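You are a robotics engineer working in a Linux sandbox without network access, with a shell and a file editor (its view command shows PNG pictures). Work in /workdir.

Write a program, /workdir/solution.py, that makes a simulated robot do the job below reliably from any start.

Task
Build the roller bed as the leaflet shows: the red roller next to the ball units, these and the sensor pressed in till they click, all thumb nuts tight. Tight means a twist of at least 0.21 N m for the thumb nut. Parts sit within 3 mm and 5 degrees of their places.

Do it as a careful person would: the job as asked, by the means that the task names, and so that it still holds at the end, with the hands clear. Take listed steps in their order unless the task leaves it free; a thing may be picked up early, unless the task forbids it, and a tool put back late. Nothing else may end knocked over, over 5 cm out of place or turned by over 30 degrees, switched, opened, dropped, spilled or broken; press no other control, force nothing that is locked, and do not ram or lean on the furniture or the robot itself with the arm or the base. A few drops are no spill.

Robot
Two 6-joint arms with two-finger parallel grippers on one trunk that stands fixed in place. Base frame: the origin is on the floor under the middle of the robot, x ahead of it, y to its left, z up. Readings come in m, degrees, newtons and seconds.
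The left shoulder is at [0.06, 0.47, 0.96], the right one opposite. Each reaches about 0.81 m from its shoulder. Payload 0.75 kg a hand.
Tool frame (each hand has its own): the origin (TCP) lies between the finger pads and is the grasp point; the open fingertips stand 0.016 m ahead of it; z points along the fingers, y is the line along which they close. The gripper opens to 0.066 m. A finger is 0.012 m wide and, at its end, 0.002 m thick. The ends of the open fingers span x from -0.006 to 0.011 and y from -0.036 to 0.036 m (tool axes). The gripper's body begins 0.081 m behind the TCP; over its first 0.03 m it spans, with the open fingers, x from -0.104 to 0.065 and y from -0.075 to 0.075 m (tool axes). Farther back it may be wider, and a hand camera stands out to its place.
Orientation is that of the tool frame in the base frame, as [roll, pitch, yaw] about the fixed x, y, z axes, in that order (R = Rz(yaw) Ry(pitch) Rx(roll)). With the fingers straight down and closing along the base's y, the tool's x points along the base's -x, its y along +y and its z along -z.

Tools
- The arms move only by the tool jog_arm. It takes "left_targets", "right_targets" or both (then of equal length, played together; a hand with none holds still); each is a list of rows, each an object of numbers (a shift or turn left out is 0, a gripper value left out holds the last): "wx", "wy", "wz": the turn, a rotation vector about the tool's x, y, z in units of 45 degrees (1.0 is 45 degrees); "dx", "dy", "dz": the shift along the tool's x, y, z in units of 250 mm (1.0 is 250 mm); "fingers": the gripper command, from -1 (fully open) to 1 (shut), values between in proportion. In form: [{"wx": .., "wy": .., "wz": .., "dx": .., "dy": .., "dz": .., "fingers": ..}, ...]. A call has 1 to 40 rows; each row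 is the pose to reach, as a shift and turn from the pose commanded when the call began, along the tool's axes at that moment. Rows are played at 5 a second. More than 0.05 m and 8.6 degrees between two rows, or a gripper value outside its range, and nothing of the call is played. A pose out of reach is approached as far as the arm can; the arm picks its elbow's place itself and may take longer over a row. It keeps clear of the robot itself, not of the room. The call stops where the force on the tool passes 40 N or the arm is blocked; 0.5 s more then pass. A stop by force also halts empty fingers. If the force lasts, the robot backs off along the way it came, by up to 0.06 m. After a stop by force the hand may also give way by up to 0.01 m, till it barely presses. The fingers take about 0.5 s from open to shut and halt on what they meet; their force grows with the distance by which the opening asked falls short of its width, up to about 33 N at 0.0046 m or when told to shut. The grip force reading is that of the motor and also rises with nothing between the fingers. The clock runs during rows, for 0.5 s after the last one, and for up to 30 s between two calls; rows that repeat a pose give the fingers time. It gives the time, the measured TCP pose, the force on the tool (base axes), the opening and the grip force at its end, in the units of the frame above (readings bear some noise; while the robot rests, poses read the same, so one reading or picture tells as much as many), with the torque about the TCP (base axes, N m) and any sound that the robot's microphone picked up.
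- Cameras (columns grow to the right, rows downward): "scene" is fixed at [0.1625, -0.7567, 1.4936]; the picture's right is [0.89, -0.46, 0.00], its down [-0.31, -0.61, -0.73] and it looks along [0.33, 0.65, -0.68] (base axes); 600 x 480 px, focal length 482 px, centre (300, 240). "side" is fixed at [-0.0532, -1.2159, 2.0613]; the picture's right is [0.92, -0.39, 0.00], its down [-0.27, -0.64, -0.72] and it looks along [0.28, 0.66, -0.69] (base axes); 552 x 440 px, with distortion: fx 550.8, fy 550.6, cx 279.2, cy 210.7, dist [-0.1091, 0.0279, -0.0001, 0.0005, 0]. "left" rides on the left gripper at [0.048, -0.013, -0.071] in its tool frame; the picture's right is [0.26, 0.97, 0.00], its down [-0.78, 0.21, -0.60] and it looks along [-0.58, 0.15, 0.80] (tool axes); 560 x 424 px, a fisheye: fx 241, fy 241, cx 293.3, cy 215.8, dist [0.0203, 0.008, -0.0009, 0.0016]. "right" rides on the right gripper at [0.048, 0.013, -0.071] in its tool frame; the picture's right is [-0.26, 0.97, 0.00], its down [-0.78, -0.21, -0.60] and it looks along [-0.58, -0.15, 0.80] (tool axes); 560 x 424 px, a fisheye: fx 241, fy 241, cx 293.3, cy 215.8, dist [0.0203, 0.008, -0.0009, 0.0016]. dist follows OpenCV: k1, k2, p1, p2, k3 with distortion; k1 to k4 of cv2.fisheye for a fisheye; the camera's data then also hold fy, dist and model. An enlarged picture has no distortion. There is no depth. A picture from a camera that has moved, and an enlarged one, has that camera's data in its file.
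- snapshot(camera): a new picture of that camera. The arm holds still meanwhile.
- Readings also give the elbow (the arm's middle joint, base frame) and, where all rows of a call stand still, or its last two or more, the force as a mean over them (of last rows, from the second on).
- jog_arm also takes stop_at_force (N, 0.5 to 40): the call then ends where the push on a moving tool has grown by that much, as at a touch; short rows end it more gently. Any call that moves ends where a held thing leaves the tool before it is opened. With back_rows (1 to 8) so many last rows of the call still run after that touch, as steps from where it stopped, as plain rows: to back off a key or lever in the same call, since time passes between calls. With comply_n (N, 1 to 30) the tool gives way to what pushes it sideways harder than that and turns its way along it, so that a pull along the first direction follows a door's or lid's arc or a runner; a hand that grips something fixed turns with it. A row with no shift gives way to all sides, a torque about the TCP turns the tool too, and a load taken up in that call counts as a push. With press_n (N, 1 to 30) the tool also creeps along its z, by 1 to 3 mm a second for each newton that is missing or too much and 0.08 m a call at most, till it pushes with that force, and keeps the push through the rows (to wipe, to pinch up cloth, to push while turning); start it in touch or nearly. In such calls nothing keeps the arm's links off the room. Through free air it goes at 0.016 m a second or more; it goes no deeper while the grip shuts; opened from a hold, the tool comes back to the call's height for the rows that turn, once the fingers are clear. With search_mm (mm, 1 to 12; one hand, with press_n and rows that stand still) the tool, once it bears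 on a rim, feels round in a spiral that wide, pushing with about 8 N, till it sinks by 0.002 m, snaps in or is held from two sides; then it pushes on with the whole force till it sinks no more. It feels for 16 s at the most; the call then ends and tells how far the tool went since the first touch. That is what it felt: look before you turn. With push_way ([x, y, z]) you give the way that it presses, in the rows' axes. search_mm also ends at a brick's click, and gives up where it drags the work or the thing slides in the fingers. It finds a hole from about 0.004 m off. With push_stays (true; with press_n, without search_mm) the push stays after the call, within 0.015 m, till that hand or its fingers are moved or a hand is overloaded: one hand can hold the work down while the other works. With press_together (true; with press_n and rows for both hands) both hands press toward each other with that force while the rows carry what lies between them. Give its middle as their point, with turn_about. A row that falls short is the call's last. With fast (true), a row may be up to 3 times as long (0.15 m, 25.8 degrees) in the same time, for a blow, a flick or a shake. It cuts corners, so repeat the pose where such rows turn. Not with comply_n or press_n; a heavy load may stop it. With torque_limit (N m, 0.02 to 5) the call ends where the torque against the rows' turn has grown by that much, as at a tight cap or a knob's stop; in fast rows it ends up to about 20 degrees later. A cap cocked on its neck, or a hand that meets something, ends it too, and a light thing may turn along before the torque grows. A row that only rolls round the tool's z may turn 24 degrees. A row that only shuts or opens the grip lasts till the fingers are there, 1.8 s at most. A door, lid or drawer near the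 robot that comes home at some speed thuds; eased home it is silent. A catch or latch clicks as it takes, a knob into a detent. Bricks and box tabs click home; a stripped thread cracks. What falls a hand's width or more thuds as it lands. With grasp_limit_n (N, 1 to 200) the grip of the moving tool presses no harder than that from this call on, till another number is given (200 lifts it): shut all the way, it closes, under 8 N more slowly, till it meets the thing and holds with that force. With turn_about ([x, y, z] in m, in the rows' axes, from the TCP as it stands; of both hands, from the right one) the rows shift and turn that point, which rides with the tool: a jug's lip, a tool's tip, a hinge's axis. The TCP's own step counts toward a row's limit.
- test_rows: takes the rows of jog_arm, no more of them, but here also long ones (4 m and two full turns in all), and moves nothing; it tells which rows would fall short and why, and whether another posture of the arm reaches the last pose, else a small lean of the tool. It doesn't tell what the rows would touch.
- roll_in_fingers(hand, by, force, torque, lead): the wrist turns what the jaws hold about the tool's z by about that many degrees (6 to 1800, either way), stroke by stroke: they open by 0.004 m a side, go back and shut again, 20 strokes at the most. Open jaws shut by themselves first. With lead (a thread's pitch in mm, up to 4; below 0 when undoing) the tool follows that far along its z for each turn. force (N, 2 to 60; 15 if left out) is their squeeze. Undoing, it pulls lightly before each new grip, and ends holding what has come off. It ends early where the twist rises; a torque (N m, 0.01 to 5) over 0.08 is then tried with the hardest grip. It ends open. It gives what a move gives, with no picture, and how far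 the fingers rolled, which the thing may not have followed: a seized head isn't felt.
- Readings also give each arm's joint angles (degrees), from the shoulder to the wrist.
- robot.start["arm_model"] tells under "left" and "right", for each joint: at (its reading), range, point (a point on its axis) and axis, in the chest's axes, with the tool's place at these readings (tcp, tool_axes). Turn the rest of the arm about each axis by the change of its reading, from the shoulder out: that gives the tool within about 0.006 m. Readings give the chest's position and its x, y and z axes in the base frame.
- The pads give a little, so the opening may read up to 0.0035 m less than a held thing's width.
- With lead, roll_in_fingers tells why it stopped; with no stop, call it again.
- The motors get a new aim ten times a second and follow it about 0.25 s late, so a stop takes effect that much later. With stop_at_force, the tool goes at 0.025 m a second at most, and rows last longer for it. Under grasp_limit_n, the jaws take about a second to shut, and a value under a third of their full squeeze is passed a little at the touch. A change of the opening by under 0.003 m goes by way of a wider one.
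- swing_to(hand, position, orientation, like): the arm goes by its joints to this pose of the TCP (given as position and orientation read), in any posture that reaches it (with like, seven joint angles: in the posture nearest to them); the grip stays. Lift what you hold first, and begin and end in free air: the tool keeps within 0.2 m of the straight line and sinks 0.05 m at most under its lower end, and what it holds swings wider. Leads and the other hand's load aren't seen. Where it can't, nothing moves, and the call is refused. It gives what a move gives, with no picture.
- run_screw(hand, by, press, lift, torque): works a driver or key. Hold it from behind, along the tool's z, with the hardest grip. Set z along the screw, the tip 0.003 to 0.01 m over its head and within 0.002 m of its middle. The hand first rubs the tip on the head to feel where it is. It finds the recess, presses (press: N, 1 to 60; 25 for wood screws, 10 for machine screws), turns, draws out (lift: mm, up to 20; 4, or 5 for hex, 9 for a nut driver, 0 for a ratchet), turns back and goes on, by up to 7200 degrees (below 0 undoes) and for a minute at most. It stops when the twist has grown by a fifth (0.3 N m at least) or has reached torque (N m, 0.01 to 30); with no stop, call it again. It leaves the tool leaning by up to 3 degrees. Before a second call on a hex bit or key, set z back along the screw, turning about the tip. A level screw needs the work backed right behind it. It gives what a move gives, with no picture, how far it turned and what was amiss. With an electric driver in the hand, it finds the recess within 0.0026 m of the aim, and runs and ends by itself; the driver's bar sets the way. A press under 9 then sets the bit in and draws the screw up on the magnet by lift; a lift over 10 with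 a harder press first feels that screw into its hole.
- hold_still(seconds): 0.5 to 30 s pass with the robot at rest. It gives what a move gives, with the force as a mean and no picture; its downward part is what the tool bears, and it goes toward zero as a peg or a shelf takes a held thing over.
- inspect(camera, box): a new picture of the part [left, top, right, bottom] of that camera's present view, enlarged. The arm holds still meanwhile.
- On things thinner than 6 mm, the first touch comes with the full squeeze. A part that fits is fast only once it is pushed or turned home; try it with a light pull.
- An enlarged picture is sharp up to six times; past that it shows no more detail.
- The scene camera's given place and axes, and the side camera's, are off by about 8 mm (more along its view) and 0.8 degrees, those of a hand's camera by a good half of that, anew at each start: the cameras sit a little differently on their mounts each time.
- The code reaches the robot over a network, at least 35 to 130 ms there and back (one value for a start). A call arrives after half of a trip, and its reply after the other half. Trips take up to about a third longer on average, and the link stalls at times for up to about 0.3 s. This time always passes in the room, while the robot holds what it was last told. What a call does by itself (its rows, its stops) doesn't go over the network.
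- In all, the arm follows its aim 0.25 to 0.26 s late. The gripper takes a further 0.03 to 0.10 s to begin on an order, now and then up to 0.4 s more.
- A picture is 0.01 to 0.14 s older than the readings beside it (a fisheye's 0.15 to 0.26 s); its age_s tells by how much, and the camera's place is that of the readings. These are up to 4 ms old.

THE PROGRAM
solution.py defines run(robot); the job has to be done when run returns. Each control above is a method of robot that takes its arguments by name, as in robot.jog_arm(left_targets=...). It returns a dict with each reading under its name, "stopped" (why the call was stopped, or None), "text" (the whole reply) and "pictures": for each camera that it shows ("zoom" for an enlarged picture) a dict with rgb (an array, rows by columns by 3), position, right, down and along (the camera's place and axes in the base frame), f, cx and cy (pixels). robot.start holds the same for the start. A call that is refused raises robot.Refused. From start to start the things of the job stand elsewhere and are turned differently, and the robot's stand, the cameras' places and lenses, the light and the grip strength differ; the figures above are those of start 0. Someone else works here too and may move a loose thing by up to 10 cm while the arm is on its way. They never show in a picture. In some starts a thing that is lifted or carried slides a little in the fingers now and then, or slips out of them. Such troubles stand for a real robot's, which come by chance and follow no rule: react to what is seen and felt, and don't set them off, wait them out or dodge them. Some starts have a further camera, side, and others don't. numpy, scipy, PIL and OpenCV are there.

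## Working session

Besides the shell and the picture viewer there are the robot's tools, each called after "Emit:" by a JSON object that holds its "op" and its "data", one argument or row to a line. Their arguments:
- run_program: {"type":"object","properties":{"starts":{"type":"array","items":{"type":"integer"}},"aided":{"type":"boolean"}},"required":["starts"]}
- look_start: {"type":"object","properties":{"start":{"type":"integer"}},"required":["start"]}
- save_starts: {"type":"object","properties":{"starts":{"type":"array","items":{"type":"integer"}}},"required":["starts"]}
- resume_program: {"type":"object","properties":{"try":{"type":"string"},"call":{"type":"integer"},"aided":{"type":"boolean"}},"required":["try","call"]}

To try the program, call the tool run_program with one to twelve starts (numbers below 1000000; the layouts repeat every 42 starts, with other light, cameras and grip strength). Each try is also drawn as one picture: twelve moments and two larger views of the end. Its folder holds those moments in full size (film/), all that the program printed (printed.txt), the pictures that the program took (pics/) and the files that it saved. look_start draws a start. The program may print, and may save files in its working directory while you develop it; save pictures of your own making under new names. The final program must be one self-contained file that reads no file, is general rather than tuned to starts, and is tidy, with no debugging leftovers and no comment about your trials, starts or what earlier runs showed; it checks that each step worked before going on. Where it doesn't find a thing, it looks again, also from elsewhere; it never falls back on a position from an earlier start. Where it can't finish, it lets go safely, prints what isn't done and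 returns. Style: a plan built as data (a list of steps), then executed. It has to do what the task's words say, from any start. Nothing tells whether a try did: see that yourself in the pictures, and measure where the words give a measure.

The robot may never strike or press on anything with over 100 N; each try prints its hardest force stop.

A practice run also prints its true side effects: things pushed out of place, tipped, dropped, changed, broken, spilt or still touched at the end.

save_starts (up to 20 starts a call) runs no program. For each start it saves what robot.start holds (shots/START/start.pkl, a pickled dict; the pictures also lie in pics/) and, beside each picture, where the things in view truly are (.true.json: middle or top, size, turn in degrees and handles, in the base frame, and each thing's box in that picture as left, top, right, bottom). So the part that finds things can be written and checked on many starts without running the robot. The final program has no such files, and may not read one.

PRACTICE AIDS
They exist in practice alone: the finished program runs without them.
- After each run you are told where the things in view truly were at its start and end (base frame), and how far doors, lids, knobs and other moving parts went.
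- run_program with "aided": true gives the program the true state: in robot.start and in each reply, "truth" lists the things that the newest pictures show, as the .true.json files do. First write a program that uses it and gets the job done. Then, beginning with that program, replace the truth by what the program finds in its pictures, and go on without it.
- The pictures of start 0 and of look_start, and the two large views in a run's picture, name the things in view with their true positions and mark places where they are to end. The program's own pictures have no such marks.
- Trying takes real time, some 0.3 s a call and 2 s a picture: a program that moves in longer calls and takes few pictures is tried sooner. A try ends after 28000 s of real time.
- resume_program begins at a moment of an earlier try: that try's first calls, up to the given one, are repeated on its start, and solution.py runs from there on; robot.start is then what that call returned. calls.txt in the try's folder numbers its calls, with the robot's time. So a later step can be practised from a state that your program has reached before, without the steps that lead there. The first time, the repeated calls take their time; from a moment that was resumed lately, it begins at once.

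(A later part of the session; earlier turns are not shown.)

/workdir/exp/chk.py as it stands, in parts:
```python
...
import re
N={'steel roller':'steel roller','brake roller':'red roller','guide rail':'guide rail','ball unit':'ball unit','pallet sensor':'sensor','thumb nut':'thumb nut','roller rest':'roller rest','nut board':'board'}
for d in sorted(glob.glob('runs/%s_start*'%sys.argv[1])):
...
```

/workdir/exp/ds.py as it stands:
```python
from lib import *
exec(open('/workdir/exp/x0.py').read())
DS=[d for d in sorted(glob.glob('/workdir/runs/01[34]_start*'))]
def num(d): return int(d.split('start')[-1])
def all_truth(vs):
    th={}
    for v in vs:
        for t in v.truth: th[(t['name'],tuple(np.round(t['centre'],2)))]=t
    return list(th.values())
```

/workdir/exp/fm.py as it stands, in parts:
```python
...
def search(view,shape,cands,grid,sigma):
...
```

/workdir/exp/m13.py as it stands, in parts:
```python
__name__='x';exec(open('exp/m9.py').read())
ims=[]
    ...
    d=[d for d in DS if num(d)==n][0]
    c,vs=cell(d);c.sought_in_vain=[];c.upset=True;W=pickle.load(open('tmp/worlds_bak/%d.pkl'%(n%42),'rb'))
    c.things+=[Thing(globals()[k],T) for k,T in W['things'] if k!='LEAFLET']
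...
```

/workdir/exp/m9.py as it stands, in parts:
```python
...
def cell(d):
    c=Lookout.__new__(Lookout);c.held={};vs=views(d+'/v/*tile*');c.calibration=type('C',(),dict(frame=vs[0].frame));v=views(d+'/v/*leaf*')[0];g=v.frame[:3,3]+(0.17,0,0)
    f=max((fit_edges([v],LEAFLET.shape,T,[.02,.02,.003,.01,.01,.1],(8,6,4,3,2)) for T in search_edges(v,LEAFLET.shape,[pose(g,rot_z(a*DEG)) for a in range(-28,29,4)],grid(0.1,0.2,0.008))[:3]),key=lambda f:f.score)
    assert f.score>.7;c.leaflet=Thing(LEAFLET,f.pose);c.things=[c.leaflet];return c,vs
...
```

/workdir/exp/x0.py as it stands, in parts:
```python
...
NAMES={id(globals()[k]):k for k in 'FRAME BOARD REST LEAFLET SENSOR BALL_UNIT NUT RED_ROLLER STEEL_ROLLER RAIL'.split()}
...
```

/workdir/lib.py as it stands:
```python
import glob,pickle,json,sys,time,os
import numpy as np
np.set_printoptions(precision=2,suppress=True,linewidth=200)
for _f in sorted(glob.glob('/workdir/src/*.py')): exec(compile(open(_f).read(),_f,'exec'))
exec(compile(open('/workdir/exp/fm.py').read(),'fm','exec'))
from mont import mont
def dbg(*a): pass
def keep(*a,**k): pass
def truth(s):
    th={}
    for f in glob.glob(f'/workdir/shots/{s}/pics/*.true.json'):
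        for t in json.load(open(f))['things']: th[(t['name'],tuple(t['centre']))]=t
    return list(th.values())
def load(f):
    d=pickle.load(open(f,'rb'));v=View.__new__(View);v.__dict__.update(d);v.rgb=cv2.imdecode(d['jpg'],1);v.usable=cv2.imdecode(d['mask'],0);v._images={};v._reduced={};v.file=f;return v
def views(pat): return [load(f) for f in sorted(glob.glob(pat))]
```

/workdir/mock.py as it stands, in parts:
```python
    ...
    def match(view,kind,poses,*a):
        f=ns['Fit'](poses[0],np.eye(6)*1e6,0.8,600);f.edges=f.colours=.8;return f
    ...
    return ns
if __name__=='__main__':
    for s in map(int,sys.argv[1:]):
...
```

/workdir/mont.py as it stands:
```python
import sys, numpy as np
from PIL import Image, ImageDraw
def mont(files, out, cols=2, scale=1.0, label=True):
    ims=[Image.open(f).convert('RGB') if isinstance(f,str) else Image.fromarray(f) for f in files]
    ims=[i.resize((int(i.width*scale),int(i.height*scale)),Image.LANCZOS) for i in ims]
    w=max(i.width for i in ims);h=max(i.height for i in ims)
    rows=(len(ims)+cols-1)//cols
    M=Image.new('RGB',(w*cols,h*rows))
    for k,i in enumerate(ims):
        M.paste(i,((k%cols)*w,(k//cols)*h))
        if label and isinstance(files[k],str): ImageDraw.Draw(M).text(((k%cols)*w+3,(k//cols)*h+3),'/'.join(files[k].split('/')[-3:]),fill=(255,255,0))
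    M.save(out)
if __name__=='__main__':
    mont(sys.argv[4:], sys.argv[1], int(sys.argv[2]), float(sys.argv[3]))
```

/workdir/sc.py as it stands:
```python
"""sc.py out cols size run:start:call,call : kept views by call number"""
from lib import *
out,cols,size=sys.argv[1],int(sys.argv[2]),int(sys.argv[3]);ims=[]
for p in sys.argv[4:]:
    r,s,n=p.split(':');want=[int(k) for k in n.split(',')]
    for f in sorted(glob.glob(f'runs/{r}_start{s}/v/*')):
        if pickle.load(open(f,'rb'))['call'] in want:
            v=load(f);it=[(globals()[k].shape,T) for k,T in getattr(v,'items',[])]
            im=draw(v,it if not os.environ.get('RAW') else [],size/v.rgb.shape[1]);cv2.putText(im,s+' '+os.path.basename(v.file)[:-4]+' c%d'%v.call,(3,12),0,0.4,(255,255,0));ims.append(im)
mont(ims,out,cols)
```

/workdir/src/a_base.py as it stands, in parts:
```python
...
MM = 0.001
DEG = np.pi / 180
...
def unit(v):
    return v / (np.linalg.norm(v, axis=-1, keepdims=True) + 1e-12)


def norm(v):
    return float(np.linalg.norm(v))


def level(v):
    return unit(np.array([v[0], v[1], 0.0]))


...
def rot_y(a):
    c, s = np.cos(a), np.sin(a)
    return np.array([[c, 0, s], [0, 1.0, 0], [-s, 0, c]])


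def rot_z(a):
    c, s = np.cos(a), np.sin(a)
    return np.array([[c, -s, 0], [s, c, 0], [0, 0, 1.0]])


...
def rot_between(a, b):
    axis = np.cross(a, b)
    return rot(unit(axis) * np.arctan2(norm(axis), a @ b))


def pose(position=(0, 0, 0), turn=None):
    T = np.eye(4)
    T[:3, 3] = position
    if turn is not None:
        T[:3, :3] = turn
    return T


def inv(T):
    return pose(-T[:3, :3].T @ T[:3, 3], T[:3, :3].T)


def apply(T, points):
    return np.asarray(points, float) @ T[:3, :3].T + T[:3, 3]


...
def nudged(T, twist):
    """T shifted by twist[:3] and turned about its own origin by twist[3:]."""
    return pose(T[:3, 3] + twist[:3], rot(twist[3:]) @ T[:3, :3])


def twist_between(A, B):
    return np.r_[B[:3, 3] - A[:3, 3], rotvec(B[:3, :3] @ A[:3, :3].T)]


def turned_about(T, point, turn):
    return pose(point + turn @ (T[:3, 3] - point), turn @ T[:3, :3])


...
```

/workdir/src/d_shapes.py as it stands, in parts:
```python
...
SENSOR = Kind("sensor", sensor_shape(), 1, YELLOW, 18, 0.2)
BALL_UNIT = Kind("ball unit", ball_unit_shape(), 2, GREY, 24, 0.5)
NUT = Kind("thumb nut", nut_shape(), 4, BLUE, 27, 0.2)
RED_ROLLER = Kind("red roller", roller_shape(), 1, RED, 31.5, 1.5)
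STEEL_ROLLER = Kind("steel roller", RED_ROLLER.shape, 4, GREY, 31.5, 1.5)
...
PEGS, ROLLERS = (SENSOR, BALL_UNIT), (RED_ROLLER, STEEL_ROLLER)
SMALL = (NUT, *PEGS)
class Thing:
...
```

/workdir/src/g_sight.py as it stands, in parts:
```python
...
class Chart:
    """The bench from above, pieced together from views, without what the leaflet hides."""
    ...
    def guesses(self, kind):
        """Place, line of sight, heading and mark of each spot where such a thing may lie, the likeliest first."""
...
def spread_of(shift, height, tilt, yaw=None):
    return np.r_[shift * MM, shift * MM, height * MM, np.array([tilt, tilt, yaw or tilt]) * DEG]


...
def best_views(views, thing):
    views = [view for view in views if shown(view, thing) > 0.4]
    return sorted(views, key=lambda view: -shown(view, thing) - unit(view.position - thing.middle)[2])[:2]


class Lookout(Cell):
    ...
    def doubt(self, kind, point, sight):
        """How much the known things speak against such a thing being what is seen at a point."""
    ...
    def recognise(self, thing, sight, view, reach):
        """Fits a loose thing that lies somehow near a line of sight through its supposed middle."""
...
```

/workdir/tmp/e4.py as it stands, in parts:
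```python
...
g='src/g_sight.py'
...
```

```bash
cd /workdir && cp tmp/worlds_bak/10.pkl exp/worlds/10.pkl && cat > exp/c1.py <<'EOF'
"""collect true and false fits of grey things in tiles"""
__name__='x';exec(open('exp/m9.py').read())
OUT=[]
for d in DS[int(sys.argv[1])::2]:
    c,vs=cell(d);c.sought_in_vain=[];c.upset=True;t0=time.time()
    W=pickle.load(open('tmp/worlds_bak/%d.pkl'%(num(d)%42),'rb'))
    world=[Thing(globals()[k],T) for k,T in W['things'] if k!='LEAFLET']
    chart=Chart(vs,c.frame,c.leaflet)
    for K in (STEEL_ROLLER,BALL_UNIT):
        c.things=[c.leaflet]+[t for t in world if t.kind is not K];tr=[t for t in world if t.kind is K]
        oldl=lib.likeness
        def lk(view,kind,T):
            m=apply(T,kind.middle);s=unit(view.position-m)
            e,t=min(((norm(np.cross(t.middle-m,s)),t) for t in tr),key=lambda x:x[0])
            ang=np.arccos(min(1,abs(T[:3,2]@t.pose[:3,2]) if kind in ROLLERS else T[:3,2]@t.pose[:3,2]))/DEG
            OUT.append(dict(run=num(d),file=view.file,kind=NAMES[id(kind)],T=T,e=e,ang=ang,which=tr.index(t),dz=(m-t.middle)[2],guess=G))
            return oldl(view,kind,T)
        lib.likeness=lk;n=0
        for G,(point,sight,yaw,mark) in enumerate(chart.guesses(K)):
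            if c.doubt(K,point,sight)==np.inf: continue
            n+=1
            if n>12: break
            turn=rot_z(yaw)@rot_y(np.pi/2*(K in ROLLERS));rough=Thing(K,pose(point-turn@K.middle,turn))
            for view in best_views(vs,rough)[:1+(n<7)]: c.recognise(rough,sight,view,0.012)
        lib.likeness=oldl
    print(num(d),len(OUT),'%.0f'%(time.time()-t0),flush=True)
pickle.dump(OUT,open('tmp/c1_%s.pkl'%sys.argv[1],'wb'))
EOF
export OMP_NUM_THREADS=1 OPENBLAS_NUM_THREADS=1; (./py exp/c1.py 0 > tmp/c1_0.log 2>&1 &) ; (./py exp/c1.py 1 > tmp/c1_1.log 2>&1 &) ; sleep 100; cat tmp/c1_?.log
```

```text
85 570 63
/workdir/exp/c1.py:15: RuntimeWarning: invalid value encountered in arccos
  ang=np.arccos(min(1,abs(T[:3,2]@t.pose[:3,2]) if kind in ROLLERS else T[:3,2]@t.pose[:3,2]))/DEG
86 606 67
```

```bash
cd /workdir && for s in 170 175 177 178; do echo == $s; grep -E "STEP|TROUBLE" runs/018_start$s/log.txt | cut -c1-130 | head -40; done; grep -c "left the tool" runs/01[58]*/log.txt
```

```text
== 170
[0 0 1] STEP find the frame
[40 94 7] STEP find the leaflet
[42 100 8] STEP find the parts
[79 157 36] STEP press in the sensor
[103 226 40] STEP press in the far ball unit
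[141 298 48] TROUBLE the ball unit is not in its hole
[181 408 131] STEP press in the far ball unit
[187 461 147] TROUBLE the ball unit is not where it was
[227 575 245] STEP press in the far ball unit
[270 677 251] STEP press in the near ball unit
[316 848 369] TROUBLE the ball unit is not where it was
[356 961 451] STEP press in the near ball unit
[402 1158 557] TROUBLE the ball unit is not where it was
[442 1273 642] STEP press in the near ball unit
[488 1468 746] TROUBLE the ball unit is not where it was
[528 1582 834] STEP press in the near ball unit
[574 1780 936] TROUBLE the ball unit is not where it was
[614 1889 1016] STEP press in the near ball unit
[660 2091 1132] TROUBLE the ball unit is not where it was
[700 2206 1215] STEP press in the near ball unit
[746 2403 1320] TROUBLE the ball unit is not where it was
[786 2521 1403] STEP press in the near ball unit
[789 2557 1405] TROUBLE the ball unit is not where it was
[828 2638 1456] STEP press in the near ball unit
[834 2689 1469] TROUBLE the ball unit is not where it was
[874 2802 1551] STEP press in the near ball unit
[881 2858 1565] TROUBLE the ball unit is not where it was
[922 2977 1640] STEP press in the near ball unit
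[928 3030 1655] TROUBLE the ball unit is not where it was
== 175
[0 0 0] STEP find the frame
[40 88 6] STEP find the leaflet
[42 95 7] STEP find the parts
[79 151 38] STEP press in the sensor
[131 272 47] STEP press in the far ball unit
[158 315 52] STEP press in the near ball unit
[168 356 71] TROUBLE the ball unit is not under the hand
[172 366 89] STEP press in the near ball unit
[178 398 93] TROUBLE the ball unit is not where it was
[180 402 106] STEP press in the near ball unit
[189 452 125] TROUBLE the ball unit is not under the hand
[193 461 144] STEP press in the near ball unit
[199 495 149] TROUBLE the ball unit is not where it was
[201 500 165] STEP press in the near ball unit
[210 557 189] TROUBLE the ball unit is not under the hand
[214 567 207] STEP press in the near ball unit
[223 626 232] TROUBLE the ball unit is not under the hand
[227 635 248] STEP press in the near ball unit
[233 666 252] TROUBLE the ball unit is not where it was
[235 670 268] STEP press in the near ball unit
[244 726 291] TROUBLE the ball unit is not under the hand
[248 735 308] STEP press in the near ball unit
[254 767 313] TROUBLE the ball unit is not where it was
[256 772 329] STEP press in the near ball unit
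[262 802 333] TROUBLE the ball unit is not where it was
== 177
[0 0 0] STEP find the frame
[40 90 6] STEP find the leaflet
[42 95 7] STEP find the parts
[79 151 37] STEP press in the sensor
[85 189 38] TROUBLE things have been moved
[85 189 38] STEP press in the sensor
[91 196 39] TROUBLE things have been moved
[91 196 39] STEP press in the sensor
[97 204 40] TROUBLE things have been moved
[97 204 40] STEP press in the sensor
[103 211 41] TROUBLE things have been moved
[103 211 41] STEP press in the sensor
[109 218 43] TROUBLE things have been moved
[109 218 43] STEP press in the sensor
[115 225 44] TROUBLE things have been moved
[115 225 44] STEP press in the sensor
[121 232 45] TROUBLE things have been moved
[121 232 45] STEP press in the sensor
[127 240 46] TROUBLE things have been moved
[127 240 46] STEP press in the sensor
[133 247 47] TROUBLE things have been moved
[133 247 47] STEP press in the sensor
[139 254 48] TROUBLE things have been moved
== 178
[0 0 0] STEP find the frame
[40 87 5] STEP find the leaflet
[42 94 6] STEP find the parts
[79 151 35] STEP press in the sensor
[103 219 39] STEP press in the far ball unit
[144 297 45] STEP press in the near ball unit
[166 335 49] STEP lay in the red roller
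[213 421 56] TROUBLE stopped in row 4 (right hand): the force on the tool passed its limit at 40 N (the readings are from after th
[220 432 62] STEP lay in the red roller
[255 492 65] STEP lay in steel roller 1
[316 601 75] STEP lay in steel roller 2
[366 694 83] TROUBLE stopped in row 4 (right hand): the force on the tool passed its limit at 40 N (the readings are from after th
[380 724 86] STEP lay in steel roller 2
[451 853 96] STEP lay in steel roller 3
[494 922 99] STEP lay in steel roller 4
[502 941 102] TROUBLE there is no room to grip the steel roller
[502 941 102] STEP lay in steel roller 4
[509 957 104] TROUBLE there is no room to grip the steel roller
[509 957 104] STEP lay in steel roller 4
[516 973 106] TROUBLE there is no room to grip the steel roller
[516 973 106] STEP lay in steel roller 4
[523 988 109] TROUBLE there is no room to grip the steel roller
[523 988 109] STEP lay in steel roller 4
[530 1005 112] TROUBLE there is no room to grip the steel roller
[530 1005 112] STEP lay in steel roller 4
[537 1022 114] TROUBLE there is no room to grip the steel roller
[537 1022 114] STEP lay in steel roller 4
[544 1038 117] TROUBLE there is no room to grip the steel roller
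[544 1038 117] STEP lay in steel roller 4
[551 1054 119] TROUBLE there is no room to grip the steel roller
[551 1054 119] STEP lay in steel roller 4
[558 1071 122] TROUBLE there is no room to grip the steel roller
[558 1071 122] STEP lay in steel roller 4
[565 1087 126] TROUBLE there is no room to grip the steel roller
runs/015_start0/log.txt:4
runs/015_start11/log.txt:0
runs/015_start8/log.txt:0
runs/018_start169/log.txt:0
runs/018_start170/log.txt:0
runs/018_start171/log.txt:0
runs/018_start175/log.txt:0
runs/018_start177/log.txt:0
runs/018_start178/log.txt:0
runs/018_start180/log.txt:2
runs/018_start182/log.txt:0
```

```bash
cd /workdir && W=165 ./rng 018 178 166 502 "sight|close |stock|at grip|shut" | cut -d' ' -f1,4- | head -120
```

```text
[166 STEP lay in the red roller
[169 study red roller 0.82 0.97 [0.03 1.66 4.32] [1 0.07 -0]
[170 leg red roller left 115 cost 2.4+2.8 then 5.4 [-72 0 38] [0 -1 0]
[184 hover [0.32 0 -1.42] ['[-77 2 64] y-90 t30']
[185 lowered [-1.18 1.2 -7.7] [1 -0.3 0.9]
[186 pushed [-1.35 1.12 -7.52] [3.1 -3.1 6.4]
[192 hover [0.07 0.05 -0.52] ['[-76 3 63] y-90 t30']
[193 lowered [-1.35 0.32 -2.53] [0.1 0.9 0.4]
[194 down [-0.79 -0.44 -0.39] [1.3 -0.8 -1.5]
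[199 study red roller 0.78 0.93 [0.73 -0.05 -2.03] [1 -0.02 0.01]
[200 leg red roller right 115 cost 1.7+1.2 then 0.0 [84 0 38] [0 -1 0]
[213 STOPPED jog_arm stopped in row 4 (right hand): the force on the tool passed its limit at 40 N (the readings are from after the stop); the commanded pose
[213 TROUBLE stopped in row 4 (right hand): the force on the tool passed its limit at 40 N (the readings are from after the stop); the commanded pose is now 
[214 STOPPED jog_arm stopped in row 5 (right hand): the force on the tool passed its limit at 40 N (the readings are from after the stop); the commanded pose
[220 STEP lay in the red roller
[222 study red roller 0.84 0.95 [0.85 -0.1 -1.49] [1 -0.02 0]
[223 leg red roller right 115 cost 1.7+1.2 then 0.0 [84 0 38] [0 -1 0]
[248 hover [0.01 -0.3 -1.06] ['[79 5 63] y-89 t52']
[249 lowered [0.35 -0.06 -1.05] [0 0.6 -0.4]
[250 down [-0.05 -0.15 -0.5] [-4.9 -2.8 2.4]
[255 seated? red roller 0.74 [-0.18 1.03 -1.12] 0.5
[255 STEP lay in steel roller 1
[258 study steel roller 0.60 1.00 [0.62 -0.28 1.1] [1 0.08 -0.03]
[259 leg steel roller left 115 cost 1.4+2.8 then 5.1 [-72 0 38] [0 -1 0]
[281 hover [0.38 0.6 -0.67] ['[-76 2 63] y-90 t30']
[282 lowered [-1.18 -0.1 -0.27] [7.5 -5.8 -0.4]
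[283 down [-0.66 -0.42 -0.77] [-7.9 6.7 0.8]
[288 study steel roller 0.65 1.00 [1.96 -0.08 -3.48] [1 -0.02 0.02]
[289 leg steel roller right 115 cost 1.7+1.0 then 0.0 [32 0 38] [0 -1 0]
[309 hover [-0.18 -0.34 -1.07] ['[27 4 63] y-89 t53']
[310 lowered [0.77 -0.34 -1.97] [3.8 2.3 -1.3]
[311 down [0.28 -0.58 -2.03] [-7 -6.3 -1]
[316 seated? steel roller 0.51 [0.21 0.72 -0.1] 0.1
[316 STEP lay in steel roller 2
[319 study steel roller 0.44 1.00 [0.12 2.13 -0.02] [1 0.08 0]
[321 study steel roller 0.67 1.00 [2.2 0.64 -4.59] [1 0.06 0.03]
[322 leg steel roller left 115 cost 0.9+2.8 then 5.7 [-72 0 38] [0 -1 0]
[339 wider 0.53 [-0.21 0.09 0.26 0 0.03 0.09]
[348 hover [-0.11 0.42 -2.02] ['[-77 2 65] y-89 t30']
[349 lowered [0.59 -0.12 -1.29] [-1.8 1.6 -2.7]
[350 down [0.61 -0.42 -0.26] [-1.8 2.4 -2.4]
[355 study steel roller 0.62 1.00 [-0.68 -0.48 -0.3] [1 -0.01 0.02]
[356 leg steel roller right 120 cost 1.5+1.7 then 0.0 [-20 0 38] [0 -1 0]
[366 STOPPED jog_arm stopped in row 4 (right hand): the force on the tool passed its limit at 40 N (the readings are from after the stop); the commanded pose
[366 TROUBLE stopped in row 4 (right hand): the force on the tool passed its limit at 40 N (the readings are from after the stop); the commanded pose is now 
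[377 seated? red roller 0.73 [0.21 -0.16 -0.67] 1.4
[380 seated? steel roller 0.53 [0.18 -0.07 -0.55] 1.2
[380 STEP lay in steel roller 2
[383 study steel roller 0.61 1.00 [-0 -1.07 -1.72] [1 0.07 0.03]
[384 leg steel roller left 70 cost 0.5+3.6 then 5.8 [-72 0 38] [0 -1 0]
[410 hover [0.64 -0.44 2.29] ['[-79 1 60] y90 t30']
[411 lowered [-0.8 0.51 -0.4] [9.8 -8.3 0.4]
[412 down [-0.8 0.34 -0.4] [-3.1 2.9 1.9]
[417 study steel roller 0.63 1.00 [0.92 -0.22 -0.26] [-1 0.01 0]
[418 leg steel roller right -55 cost 1.6+1.7 then 0.0 [-20 0 38] [0 -1 0]
[431 wider 0.57 [-2.6 -0.64 1.92 0.02 0.76 0.53]
[444 hover [0.37 0.6 1.33] ['[-26 1 61] y91 t45']
[445 lowered [-1.01 -0.38 -1.54] [-1.4 -2 -1.9]
[446 down [-0.81 -0.22 -0.34] [4.1 5.7 -1.6]
[451 seated? steel roller 0.50 [0.08 -0.76 0.07] 1.1
[451 STEP lay in steel roller 3
[454 study steel roller 0.70 1.00 [1.11 0.6 -3.81] [-0.99 0.1 -0.02]
[455 leg steel roller left -65 cost 1.9+2.8 then 0.0 [-72 0 38] [0 -1 0]
[466 wider 0.68 [-0.87 0.67 2.69 0.22 2.17 0.88]
[476 hover [0.21 -0.3 0.22] ['[-78 1 62] y-90 t22']
[477 lowered [-1.13 2.39 -9.01] [-7 5.6 3.2]
[478 pushed [-1.17 2.08 -7.37] [-3.6 2.1 4.4]
[486 hover [-0.11 -0.29 -0.28] ['[-78 2 63] y-90 t25']
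[487 lowered [-1.51 1.12 -6.64] [-2.2 2.8 5.8]
[488 pushed [-0.88 -0.22 0.27] [-1.3 1.6 0.8]
[489 down [-0.65 -0.07 0.32] [1 0.3 -1.1]
[494 seated? steel roller 0.72 [0.22 0.58 0.16] 0.2
[494 STEP lay in steel roller 4
[497 study steel roller 0.47 1.00 [-2.5 -1.61 0.24] [0.06 1 -0]
[499 study steel roller 0.48 1.00 [-2.38 -2.31 -2.04] [0.07 1 -0.04]
[501 study steel roller 0.69 1.00 [-3.6 -1.23 -0.69] [0.04 1 0.02]
[502 no leg 38 [36, 38, 38, 38, 38, 38, 38, 38, 38] [[-0 -1 0.05 0.42]
[502 TROUBLE there is no room to grip the steel roller
[502 STEP lay in steel roller 4
```

```bash
cd /workdir && W=330 ./rng 018 178 200 220 "sight|stock" | cut -d' ' -f1,4- ; sed -n 206,218p runs/018_start178/calls.txt | cut -c1-250; W=200 ./rng 018 169 274 281 "sight|stock" | cut -d' ' -f1,4-;  sed -n 276,283p runs/018_start169/calls.txt | cut -c1-250; cat tmp/c1_?.log | grep -v -i "warn\|ang="
```

```text
[200 leg red roller right 115 cost 1.7+1.2 then 0.0 [84 0 38] [0 -1 0]
[202 close right red roller 0.67 n 174 [1.07 -0.01 1.05 0.01 0.87 0.09]
[208 at grip [-0.6 0.15 -0.18]
[209 shut [30.8]
[212 close right red roller 0.93 n 97 [-1.81 -0.11 0.24 -0.41 -5.68 -2.34]
[213 STOPPED jog_arm stopped in row 4 (right hand): the force on the tool passed its limit at 40 N (the readings are from after the stop); the commanded pose is now the measured one
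[213 TROUBLE stopped in row 4 (right hand): the force on the tool passed its limit at 40 N (the readings are from after the stop); the commanded pose is now the measured one
[214 STOPPED jog_arm stopped in row 5 (right hand): the force on the tool passed its limit at 40 N (the readings are from after the stop); the commanded pose is now the measured one
[220 STEP lay in the red roller
206 411.9 s jog_arm
207 413.3 s jog_arm
208 414.7 s jog_arm
209 416.1 s jog_arm
210 418.0 s jog_arm
211 419.6 s jog_arm
212 419.7 s inspect
213 421.1 s jog_arm
214 422.6 s jog_arm
215 424.0 s jog_arm
216 425.8 s jog_arm
217 428.0 s jog_arm
218 428.9 s swing_to
[274 close right red roller 0.70 n 172 [3.05 0.24 1.24 -0.01 2.11 0.48]
[277 at grip [0.64 0.18 0.28]
[278 shut [30.9]
[280 STOPPED jog_arm stopped in row 4 (right hand): the force on the tool passed its limit at 43 N (the readings are from after the stop); the commanded pose is now the measured one
[280 TROUBLE stopped in row 4 (right hand): the force on the tool passed its limit at 43 N (the readings are from after the stop); the commanded pose is now the measured one
[281 STOPPED jog_arm stopped in row 3 (right hand): the force on the tool passed its limit at 40 N (the readings are from after the stop); the commanded pose is now the measured one
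276 516.7 s jog_arm
277 518.1 s jog_arm
278 519.5 s jog_arm
279 521.2 s jog_arm
280 522.4 s jog_arm
281 523.5 s jog_arm
282 524.9 s jog_arm
283 526.6 s jog_arm
85 570 63
86 606 67
```

```bash
cd /workdir && W=200 ./rng 018 178 356 381 "sight" | cut -d' ' -f1,4- ; sed -n 364,378p runs/018_start178/calls.txt | tr '\n' ';'; echo; W=200 ./rng 018 182 226 307 "sight|at grip|shut" | cut -d' ' -f1,4- ; grep -h "leg .*roller\|set down" runs/015*/log.txt | cut -c1-150 | head -30; ps aux | grep c1.py | head -3
```

```text
[356 leg steel roller right 120 cost 1.5+1.7 then 0.0 [-20 0 38] [0 -1 0]
[358 close right steel roller 0.53 n 160 [3.62 0.95 -4.11 -0.06 -2.11 -1.38]
[363 at grip [-0.43 0.36 -0.69]
[364 shut [30.7]
[366 STOPPED jog_arm stopped in row 4 (right hand): the force on the tool passed its limit at 40 N (the readings are from after the stop); the commanded pose is now the measured one
[366 TROUBLE stopped in row 4 (right hand): the force on the tool passed its limit at 40 N (the readings are from after the stop); the commanded pose is now the measured one
[374 stock steel roller 0.96 [426.92 -588.23 756.48] 0.01
[377 seated? red roller 0.73 [0.21 -0.16 -0.67] 1.4
[380 seated? steel roller 0.53 [0.18 -0.07 -0.55] 1.2
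[380 STEP lay in steel roller 2
364 690.9 s jog_arm;365 692.7 s jog_arm;366 694.1 s jog_arm;367 695.6 s jog_arm;368 696.4 s swing_to;369 704.3 s jog_arm;370 706.4 s jog_arm;371 708.2 s jog_arm;372 710.4 s jog_arm;373 715.4 s jog_arm;374 715.5 s inspect;375 721.4 s jog_arm;376 721.5 s snapshot;377 721.8 s inspect;378 723.8 s jog_arm;
[226 stock red roller 1.26 [580.4 -6.07 774.27] 0.03
[226 STEP lay in the red roller
[228 study red roller 0.82 0.93 [0.07 -0.14 1.69] [1 0 0.02]
[229 leg red roller right 125 cost 2.1+1.9 then 0.0 [84 0 38] [0 -1 0]
[231 close right red roller 0.78 n 142 [-1.15 -2.06 2.01 -0.01 0.97 0.32]
[242 close right red roller 0.57 n 140 [3.42 -0.12 0.13 -0.17 -5.56 -2.12]
[246 close right red roller 0.47 n 151 [3.21 0.07 0.06 0 -0.17 0.02]
[247 wider 0.47 [3.21 0.07 0.06 0 -0.17 0.02]
[254 hover [-0.39 0.14 -0.21] ['[88 -10 63] y-90 t41']
[255 lowered [-4.07 -1.04 -15.85] [-9.9 -9.1 6.1]
[256 pushed [-4.59 -0.68 -15.69] [2.6 3.2 11]
[259 close right red roller 0.39 n 99 [-5.57 0.43 -1.64 -0.12 4.56 1.21]
[260 wider 0.54 [-6.88 -0.04 0.39 -0.18 6.42 1.72]
[266 hover [0.07 -0.44 0.03] ['[88 -3 62] y-90 t40']
[267 lowered [-1.23 -1.05 -15.3] [-9 -5.2 12.6]
[268 STOPPED jog_arm stopped in row 8 (right hand): the force on the tool passed its limit at 40 N (the readings are from after the stop); the commanded pose is now the measured one
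[268 TROUBLE stopped in row 8 (right hand): the force on the tool passed its limit at 40 N (the readings are from after the stop); the commanded pose is now the measured one
[276 stock red roller 1.30 [512.56 -496.41 756.26] 0.0
[276 STEP lay in the red roller
[278 study red roller 0.83 0.98 [-0.1 -0.35 -0.84] [-0.07 1 0]
[279 leg red roller right -120 cost 0.9+2.2 then 0.0 [84 0 38] [0 -1 0]
[281 close right red roller 0.86 n 184 [-0.22 -0.16 -0.09 0.14 0.01 0.04]
[287 close right red roller 0.89 n 101 [0.05 -1.03 -0.09 0.01 0 -0.08]
[292 close right red roller 0.89 n 98 [1.38 -0.05 0.12 0 -0.16 -0]
[300 hover [-0.3 -0.18 0.4] ['[88 -4 62] y-90 t45']
[301 lowered [-0.47 -0.14 0.31] [7 6.8 -1.5]
[302 down [-0.55 -0.14 -0.01] [-0.4 -0.7 -1.4]
[307 seated? red roller 0.75 [-1.27 -0.14 -1.2] 1.9
[307 STEP lay in steel roller 1
[220 402 57] leg red roller left 65 cost 2.9+1.8 then 5.0 [-20.   0.  38.] [ 0. -1.  0.]
[252 470 58] leg red roller right -60 cost 1.2+1.4 then 0.0 [84.  0. 38.] [ 0. -1.  0.]
[279 512 61] leg steel roller left -60 cost 0.8+1.7 then 5.1 [-20.   0.  38.] [ 0. -1.  0.]
[315 580 65] leg steel roller right -60 cost 1.2+1.4 then 0.0 [32.  0. 38.] [ 0. -1.  0.]
[353 644 68] leg steel roller left 65 cost 0.7+1.9 then 0.0 [-20.   0.  38.] [ 0. -1.  0.]
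[390 714 71] leg steel roller left 70 cost 1.3+1.3 then 0.0 [-72.   0.  38.] [ 0. -1.  0.]
[423 775 72] leg steel roller left 75 cost 0.2+1.2 then 0.0 [-124.    0.   38.] [ 0. -1.  0.]
[652 1188 98] set down [-1.25 -1.21 -0.08] [2.7 4.6 0.8]
[1031 1908 127] set down [ 0.01 -0.74 -0.99] [-5.  -4.8  0.5]
[188 344 47] leg red roller left 70 cost 1.2+2.6 then 0.0 [84.  0. 38.] [ 0. -1.  0.]
[222 405 50] leg steel roller left 65 cost 1.5+1.2 then 0.0 [32.  0. 38.] [ 0. -1.  0.]
[260 476 53] leg steel roller left 100 cost 0.5+0.8 then 0.0 [-20.   0.  38.] [ 0. -1.  0.]
[305 551 56] leg steel roller left 90 cost 0.3+0.8 then 0.0 [-72.   0.  38.] [ 0. -1.  0.]
[332 597 58] leg steel roller left -95 cost 0.4+0.6 then 0.0 [-124.    0.   38.] [ 0. -1.  0.]
[455 824 70] set down [-0.45 -2.84  0.53] [0.7 2.6 1. ]
[97 222 45] set down [ 0.22  1.14 -0.26] [-1.8 -4.5  6. ]
[234 435 63] leg red roller left -65 cost 3.2+2.7 then 0.0 [84.  0. 38.] [ 0. -1.  0.]
[259 477 65] leg steel roller left -70 cost 1.7+1.4 then 0.0 [32.  0. 38.] [ 0. -1.  0.]
[290 529 69] leg steel roller left -80 cost 0.4+0.8 then 0.0 [-20.   0.  38.] [ 0. -1.  0.]
[324 583 71] leg steel roller left -85 cost 0.3+0.6 then 0.0 [-72.   0.  38.] [ 0. -1.  0.]
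[360 643 74] leg steel roller left 85 cost 0.4+0.6 then 0.0 [-124.    0.   38.] [ 0. -1.  0.]
[539 947 91] set down [  1.77  -4.31 -24.12] [ -0.8 -10.4   4.6]
[558 988 98] set down [-0.83  0.11 -0.27] [-1.6 -1.7  3.3]
agent     6676  0.0  0.0   4320  2696 ?        S    08:43   0:00 grep c1.py
```

```bash
cd /workdir && cat > exp/ins.py <<'EOF'
"""insertion statistics"""
import re,sys,glob,collections
S=collections.defaultdict(list)
for run in sys.argv[1:]:
  for d in sorted(glob.glob(f'runs/{run}_start*')):
    cur=None
    for l in open(d+'/log.txt'):
        m=re.search(r'\] leg (.*?) (left|right) (-?\d+)',l)
        if m: cur=[d.split('start')[1]+':'+l[1:].split()[0],m[2][0]+m[3]];S[m[1].split()[-1]].append(cur)
        if 'STEP put on' in l: cur=[d.split('start')[1]+':'+l[1:].split()[0]];S['rail'].append(cur)
        m=re.search(r'\] (lowered|pushed) (.*)',l)
        if m:
            v=[[float(x) for x in g.split()] for g in re.findall(r'\[(.*?)\]',m[2])];v=v[:len(v)//2]
            cur.append(m[1][0]+'/'.join('%.0f'%-x[2] for x in v))
        if 'snap' in l: cur.append('snap')
        if 'TROUBLE' in l and cur: cur.append('T');cur=[]
for k,v in S.items():
    v=[c for c in v if any(re.match(r'l-?\d',x) for x in c[2-(k=='rail'):])]
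    n=2 if k=='rail' else 1
    easy=[c for c in v if sum(bool(re.match(r'[lp]-?\d',x)) for x in c[2-(k=='rail'):])<=n and 'T' not in c]
    print(k,len(easy),'of',len(v),'at once',[c[1] for c in easy] if k!='rail' else '')
    for c in v:
        if c not in easy: print('   ',*c)
EOF
python3 exp/ins.py 018; sleep 240; cat tmp/c1_?.log | grep -v -i "warn\|ang="
```

```text
sensor 6 of 7 at once ['r-10', 'r10', 'r5', 'r10', 'r20', 'r20']
    169:115 r50 l9 p9 l9 p9 l9 p2 snap
unit 7 of 13 at once ['r45', 'r10', 'r-5', 'r10', 'r-55', 'r10', 'r25']
    169:206 r5 l4 snap T
    170:106 r-10 l4 T
    170:230 r-10 snap l13 p11 snap l6 T
    180:183 r10 l8 p8 l1 snap T
    180:352 r50 l9 p9 l3 snap
    182:152 r45 l10 snap p0
roller 26 of 32 at once ['l-70', 'r115', 'l-65', 'r-55', 'l-65', 'l-70', 'l105', 'l-105', 'l-90', 'l-90', 'l-90', 'l-90', 'r115', 'l115', 'r115', 'l115', 'l70', 'r-55', 'l-85', 'l-90', 'l-65', 'r-120', 'l-110', 'l-75', 'l-75', 'l-80']
    178:170 l115 l8 p8 l3
    178:455 l-65 l9 p7 l7 p-0 T
    180:398 l-110 l2 T
    180:580 l-80 l14 p13 l1
    180:651 l-90 l15 p-1
    182:229 r125 l16 p16 l15 T
rail 3 of 8 at once 
    169:564 l18/18 l14/14 p14/14 l4/15 p1/15 l2/11 p2/6
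    169:621 l27/28 p27/28 l28/28 p28/28 l19/18 l4/5
    171:291 l21/28 p16/27 l18/24 p15/14 l6/7
    171:349 l19/19 l16/8 p16/5 l5/4
    180:759 l20/30 p17/29 l18/32 p18/32 l17/19 l6/4
nut 14 of 16 at once ['l30', 'r50', 'r0', 'l5', 'r15', 'l-5', 'r15', 'l5', 'r10', 'r50', 'r-10', 'l25', 'l5', 'r0']
    169:1236 r50 l8 p7 l1
    182:867 r30 l8 p7 l0
85 570 63
87 1167 67
90 1719 61
92 2313 62
136 2889 55
86 606 67
88 1194 69
91 1794 66
93 2331 51
138 2940 59
140 3468 54
```

```bash
cd /workdir && W=170 ./rng 018 170 103 142 "sight" | cut -d' ' -f1,4-; W=170 ./rng 018 170 227 272 "sight" | cut -d' ' -f1,4-; ./py sc.py tmp/a.png 4 330 018:180:191,195,208 018:169:117,127,132 018:170:108,118,122,123,124,125
```

```text
[103 STEP press in the far ball unit
[105 study ball unit 0.90 1.00 [0.49 0.17 -0.8] [-0.03 -0.01 1]
[106 leg ball unit right -10 cost 0.9+1.0 then 0.0 [140 36 24] [0 0 1]
[108 close right ball unit 1.00 n 139 [-0.18 -0.57 -0.91 0.06 -0.77 0]
[114 at grip [-1.28 -0.31 -1.34]
[115 shut [22.4]
[118 close right ball unit 0.78 n 128 [4.21 -0.42 1.49 -0.76 -12.57 0.32]
[122 close right ball unit 0.64 n 127 [-1.14 1.14 -6.54 3.4 -1.61 -0.18]
[124 hover [-0.08 -0.03 -0.43] ['[141 42 58] y62 t13']
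[125 lowered [-0.96 -0.28 -4.05] [-1 -1.1 2.2]
[126 down [-1.4 -0.36 -3.75] [-2.9 -1.8 4.9]
[127 press 6 [2.08 -1.17 -1.09] [-0.84 0.74 12.92]
[128 press 11 [4.8 -2.35 1.74] [-6.73 -2.14 13.21]
[129 press 16 [5.56 -2.49 3.3] [-6.73 -1.11 19.29]
[130 press 21 [5.97 -2.52 3.23] [-3.02 -0.04 12.76]
[135 seated? ball unit 0.36 [-2.69 -3.59 -4.4] 2.0
[138 seated? ball unit 0.24 [-4.33 -4.6 -4.57] 1.2
[141 seated? ball unit 0.48 [-2.49 -3.33 -6.56] 4.0
[141 TROUBLE the ball unit is not in its hole
[227 STEP press in the far ball unit
[229 study ball unit 0.78 1.00 [2.13 -1.4 -0.21] [-0.02 0.01 1]
[230 leg ball unit right -10 cost 0.1+1.0 then 0.0 [140 36 24] [0 0 1]
[232 close right ball unit 0.90 n 152 [1.73 -0.49 -2.7 -2.52 -7.79 -0.01]
[234 at grip [0.27 0.33 0.09]
[235 shut [22.5]
[238 close right ball unit 0.91 n 125 [-0.93 0 2.66 -0.48 -1.21 -0]
[242 close right ball unit 0.84 n 112 [-2.15 0.17 1.65 0.63 7.55 0.12]
[249 SOUND heard: snap
[251 hover [-10.7 14.78 -5.7] ['[141 40 39] y56 t0', '[156 50 60] y-35 t19']
[252 lowered [-15.56 15.74 -13.2] [2.1 -5.5 7.5]
[253 pushed [-16.58 17.26 -11.32] [7.1 -5.2 9.2]
[254 SOUND heard: pop
[256 close right ball unit 0.29 n 132 [-1.18 2.58 1.75 3.19 -8.79 0.32]
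[257 wider 0.35 [-5.85 9.96 -10.41 -4.31 -16.81 -6.2]
[266 hover [0.4 -0.51 1.85] ['[141 40 40] y60 t0', '[153 57 60] y-46 t54']
[267 SOUND heard: snap
[267 lowered [-3.69 -0.05 -5.57] [15 4.7 4.5]
[268 down [-3.82 0.17 -5.23] [13.1 2.5 7.4]
[270 STEP press in the near ball unit
```

View /workdir/tmp/a.png

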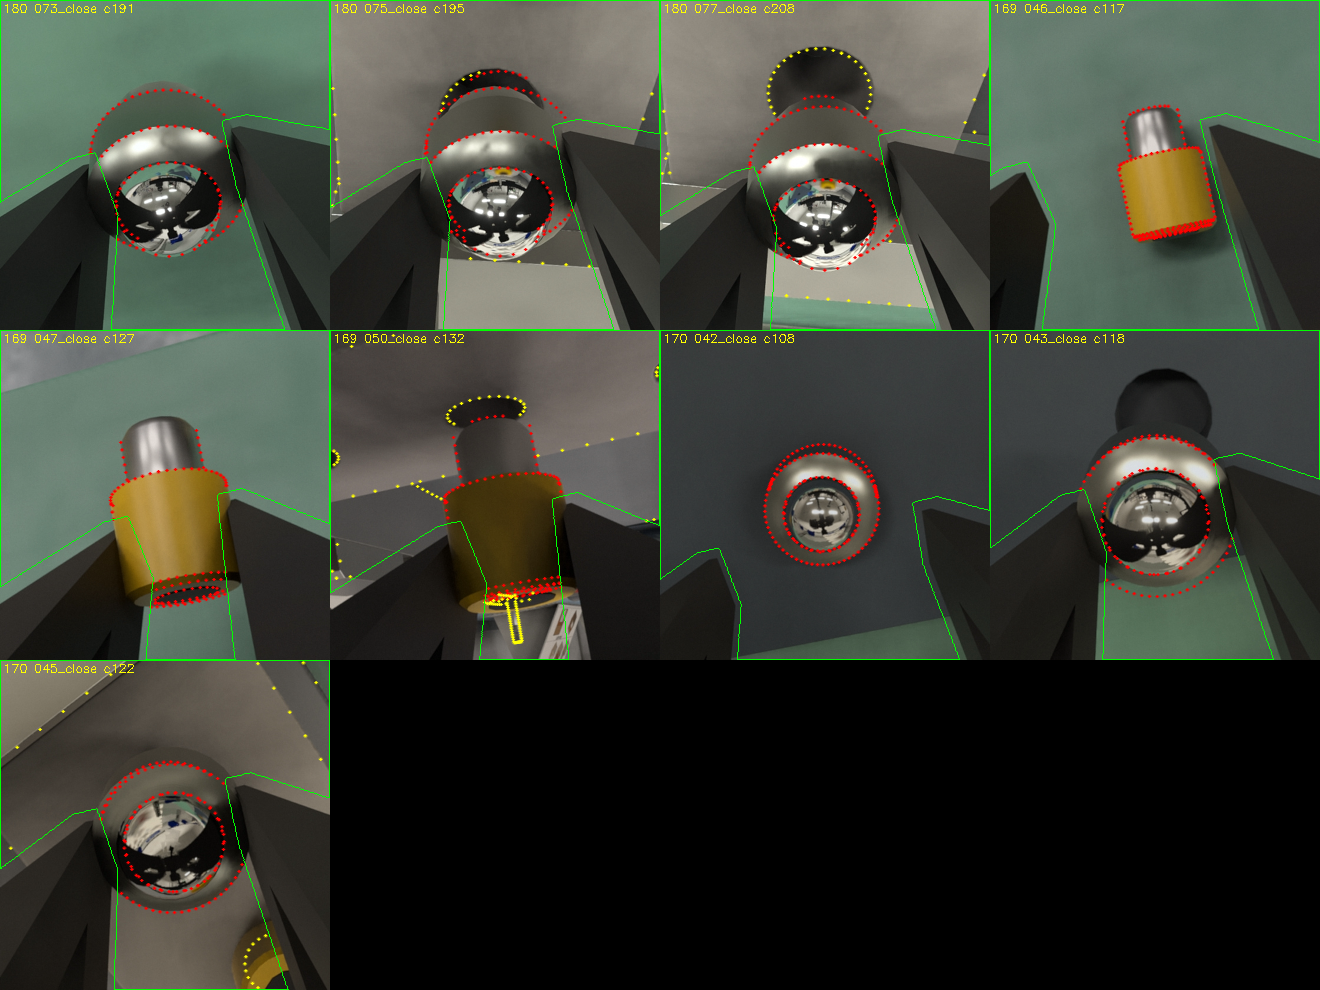

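```bash
cd /workdir && cat > exp/h1.py <<'EOF'
"""chains of in-hand looks of small things"""
from lib import *
import re
KK={'sensor':SENSOR,'ball unit':BALL_UNIT,'thumb nut':NUT,'red roller':RED_ROLLER,'steel roller':STEEL_ROLLER}
def chains(run,kinds):
  for d in sorted(glob.glob(f'runs/{run}_start*')):
    files={pickle.load(open(f,'rb'))['call']:f for f in sorted(glob.glob(d+'/v/*close*'))}
    cur=None;held=False
    for l in open(d+'/log.txt'):
        call=int(l[1:].split()[0]) if l[0]=='[' and l[1].isdigit() else None
        m=re.search(r'\] leg (.*?) (left|right) (-?\d+)',l)
        if m: cur=dict(name=d.split('start')[1]+':%d'%call,kind=KK[m[1]],slant=m[3],looks=[]);held=False
        if '] shut' in l and cur: held=True
        m=re.search(r'\] close \w+ .*? ([\d.]+) n \d+ \[(.*)\]',l)
        if m and cur and not held: cur['pre']=(files[call],np.array(m[2].split(),float))
        if m and held: cur['looks'].append([files[call],np.array(m[2].split(),float),float(m[1]),None])
        m=re.search(r'\] hover .* t(\d+)',l)
        if m and held and cur['looks']: cur['looks'][-1][3]=int(m[1])
        if held and re.search(r'\] (down|set down|TROUBLE)',l):
            if cur['kind'] in kinds and cur['looks']: yield cur
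            cur=None;held=False
def tw(A,B): return twist_between(A,B)*np.repeat([1000,1/DEG],3)
if __name__=='__main__':
  for c in chains('018',SMALL):
    k=c['kind'];out=[];rel=None
    for f,t,sc,tilt in c['looks']:
        v=load(f);old=v.items[0][1]
        if rel is None:
            b=nudged(old,-t/np.repeat([1000,1/DEG],3))
            if abs(b[2,2])<0.14: b=turned_about(b,apply(b,k.middle),rot_between(b[:3,2],level(b[:3,2])))
        else: b=v.pose@rel
        ph=(0,15,30) if k is NUT else (0,)
        tight=match(v,k,[b@pose(turn=rot_z(p*DEG)) for p in ph],3*MM,spread_of(2,2,float(sys.argv[1]),12 if k is NUT and abs(b[2,2])>.9 else float(sys.argv[1])),(),2)
        rel=inv(v.pose)@tight.pose
        ang=lambda A,B:np.arccos(min(1,A[:3,2]@B[:3,2]))/DEG
        out.append('%.2f>%.2f d%.1f a%.0f/%.0f%s'%(sc,tight.score,norm(apply(b,k.middle)-apply(tight.pose,k.middle))/MM,ang(b,tight.pose),ang(old,tight.pose),'' if tilt is None else '=t%d'%tilt))
    print(c['name'],k.name[:4],c['slant'],' | '.join(out))
EOF
sleep 60; cat tmp/c1_?.log | grep -v -i "warn\|ang=" | wc -l; ./py exp/h1.py 1.0
```

```text
14
169:93 sens 90 0.72>0.72 d0.6 a0/0 | 0.81>0.81 d0.1 a0/0
169:115 sens 50 0.53>0.52 d1.3 a1/0 | 0.81>0.75 d0.2 a0/8=t7 | 0.79>0.73 d0.0 a0/8=t7 | 0.81>0.74 d0.0 a0/8=t7
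169:176 ball 45 0.72>0.72 d0.4 a0/0 | 0.72>0.72 d0.1 a0/0=t0
169:206 ball 5 0.78>0.79 d0.4 a0/0 | 0.73>0.76 d1.5 a0/1=t1
169:703 thum 5 0.86>0.85 d0.8 a0/0 | 0.90>0.90 d0.1 a1/0
169:720 thum 30 0.93>0.93 d0.8 a0/0 | 0.90>0.90 d0.1 a0/0=t0
169:977 thum 50 0.73>0.72 d0.5 a0/0 | 0.81>0.80 d0.2 a0/0=t0
169:1236 thum 50 0.78>0.78 d0.4 a0/0 | 0.81>0.81 d0.3 a0/0=t0 | 0.81>0.81 d0.1 a1/0=t0
169:1396 thum 0 0.91>0.91 d0.4 a0/0 | 0.88>0.88 d0.2 a1/0=t1
170:82 sens -10 0.67>0.67 d0.6 a0/0 | 0.63>0.62 d0.1 a0/0=t0
170:106 ball -10 0.78>0.82 d0.7 a1/12 | 0.64>0.72 d1.1 a1/14=t13
170:230 ball -10 0.91>0.91 d3.0 a1/0 | 0.84>0.80 d0.8 a4/3=t19 | 0.29>0.26 d3.3 a0/7=t54
171:82 sens 10 0.68>0.68 d0.9 a0/0 | 0.63>0.63 d0.2 a0/0=t0
171:103 ball 10 0.79>0.79 d0.9 a0/0 | 0.77>0.75 d0.3 a1/0=t1
171:132 ball -5 0.91>0.91 d1.9 a1/1 | 0.73>0.73 d0.5 a0/0=t1
171:404 thum 5 0.90>0.90 d0.4 a0/0 | 0.93>0.93 d0.2 a0/0
171:421 thum 5 0.90>0.90 d0.4 a0/0 | 0.92>0.92 d0.1 a0/0=t1
171:555 thum 15 0.92>0.92 d0.2 a0/0 | 0.90>0.90 d0.2 a0/0=t0
171:741 thum -5 0.90>0.90 d0.2 a0/0 | 0.91>0.91 d0.1 a0/0
171:761 thum -5 0.88>0.88 d0.3 a0/0 | 0.90>0.90 d0.1 a0/0=t0
171:897 thum 15 0.94>0.94 d1.0 a1/0 | 0.91>0.90 d0.1 a0/0=t0
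175:104 sens 5 0.72>0.73 d0.6 a0/0 | 0.69>0.70 d0.0 a0/0=t0
175:134 ball 10 0.86>0.86 d0.8 a0/0 | 0.74>0.72 d0.5 a1/1=t1
178:82 sens 10 0.71>0.70 d1.0 a0/0 | 0.70>0.70 d0.2 a0/0=t0
178:108 ball -55 0.80>0.78 d1.4 a0/0 | 0.70>0.69 d0.3 a1/3=t3
178:147 ball 10 0.81>0.80 d0.4 a1/0 | 0.69>0.69 d0.5 a0/0=t1
180:82 sens 20 0.62>0.61 d0.7 a0/0 | 0.61>0.61 d0.1 a0/0=t0
180:108 ball 10 0.87>0.87 d1.4 a0/0
180:183 ball 10 0.82>0.82 d1.1 a0/0 | 0.62>0.76 d0.8 a0/8=t7 | 0.72>0.70 d0.7 a1/1=t1
180:332 ball 90 0.79>0.79 d0.6 a0/0 | 0.81>0.81 d0.1 a0/0
180:352 ball 50 0.78>0.78 d0.6 a0/0 | 0.73>0.73 d0.7 a1/0=t1 | 0.72>0.73 d0.5 a1/0=t1
180:848 thum -5 0.89>0.89 d0.2 a0/0 | 0.89>0.90 d0.0 a0/0
180:865 thum 5 0.91>0.91 d0.3 a0/0 | 0.91>0.90 d0.1 a0/0=t1
180:994 thum 10 0.94>0.93 d0.7 a0/0 | 0.91>0.92 d0.2 a1/0=t0
180:1174 thum 140 0.50>0.50 d1.3 a1/0 | 0.61>0.60 d1.0 a0/1
180:1194 thum 50 0.70>0.70 d0.1 a0/0 | 0.91>0.91 d1.0 a4/0=t0
180:1319 thum -10 0.88>0.88 d0.6 a0/0 | 0.83>0.83 d0.2 a0/0=t1
182:82 sens 20 0.59>0.60 d0.5 a0/0 | 0.66>0.66 d0.1 a0/0=t0
182:107 ball 25 0.78>0.79 d0.3 a0/0 | 0.76>0.76 d0.3 a0/0=t1
182:134 ball -125 0.76>0.77 d0.3 a0/0 | 0.74>0.74 d0.4 a0/0
182:152 ball 45 0.35>0.36 d6.5 a0/1 | 0.74>0.38 d0.1 a1/8=t1
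182:581 thum -25 0.84>0.84 d0.8 a0/1 | 0.84>0.83 d0.1 a0/4
182:599 thum 25 0.90>0.90 d0.4 a1/0 | 0.86>0.87 d0.1 a0/0=t1
182:867 thum 30 0.77>0.76 d0.6 a1/0 | 0.77>0.77 d0.1 a0/0=t0 | 0.80>0.80 d0.0 a0/0=t0
182:1157 thum 5 0.92>0.94 d0.2 a0/0 | 0.90>0.91 d0.0 a1/0
182:1175 thum 5 0.88>0.87 d1.5 a0/0 | 0.89>0.88 d0.1 a0/0=t0
182:1321 thum 0 0.91>0.91 d0.1 a0/0 | 0.93>0.93 d0.1 a0/0=t1
```

```bash
cd /workdir && W=170 ./rng 018 182 145 182 "sight" | cut -d' ' -f1,4-; ./py sc.py tmp/a.png 5 260 018:182:154,155,156,157,158,159,160,161,162,163,164,165,166,167,168,169,170,171,172
```

```text
[145 set down [-2.39 -0.41 0.39] [5.4 0.6 3.5]
[149 study ball unit 0.78 1.00 [1.69 -0.34 -0.7] [-0.71 0.7 0.01]
[151 study ball unit 0.69 1.00 [0.27 1.38 -0.46] [-0.71 0.71 -0]
[152 leg ball unit right 45 cost 1.7+2.4 then 0.0 [140 -36 24] [0 0 1]
[154 close right ball unit 0.66 n 164 [-0.65 0.97 -1.4 -0.32 -0.32 -0.26]
[158 at grip [0.3 0.08 0.58]
[159 shut [22.5]
[162 close right ball unit 0.35 n 122 [-0.88 0.89 -6.13 -0.2 -0.2 0.53]
[163 wider 0.81 [0.12 0.28 -10.37 6.84 6.82 0.34]
[168 close right ball unit 0.74 n 129 [-0.01 -0.05 0.08 -0.03 -0.38 -0.02]
[177 hover [0.57 0.56 0.82] ['[143 -41 51] y-12 t1']
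[178 lowered [-3.95 -1.4 -9.63] [-2.2 -0.4 4.8]
[179 SOUND heard: snap
[179 pushed [-0.26 0.53 -0.25] [6.2 4.6 -2.4]
[180 down [-0.76 0.28 0.18] [3.8 3.9 -1.2]
[182 STEP lay in the red roller
```

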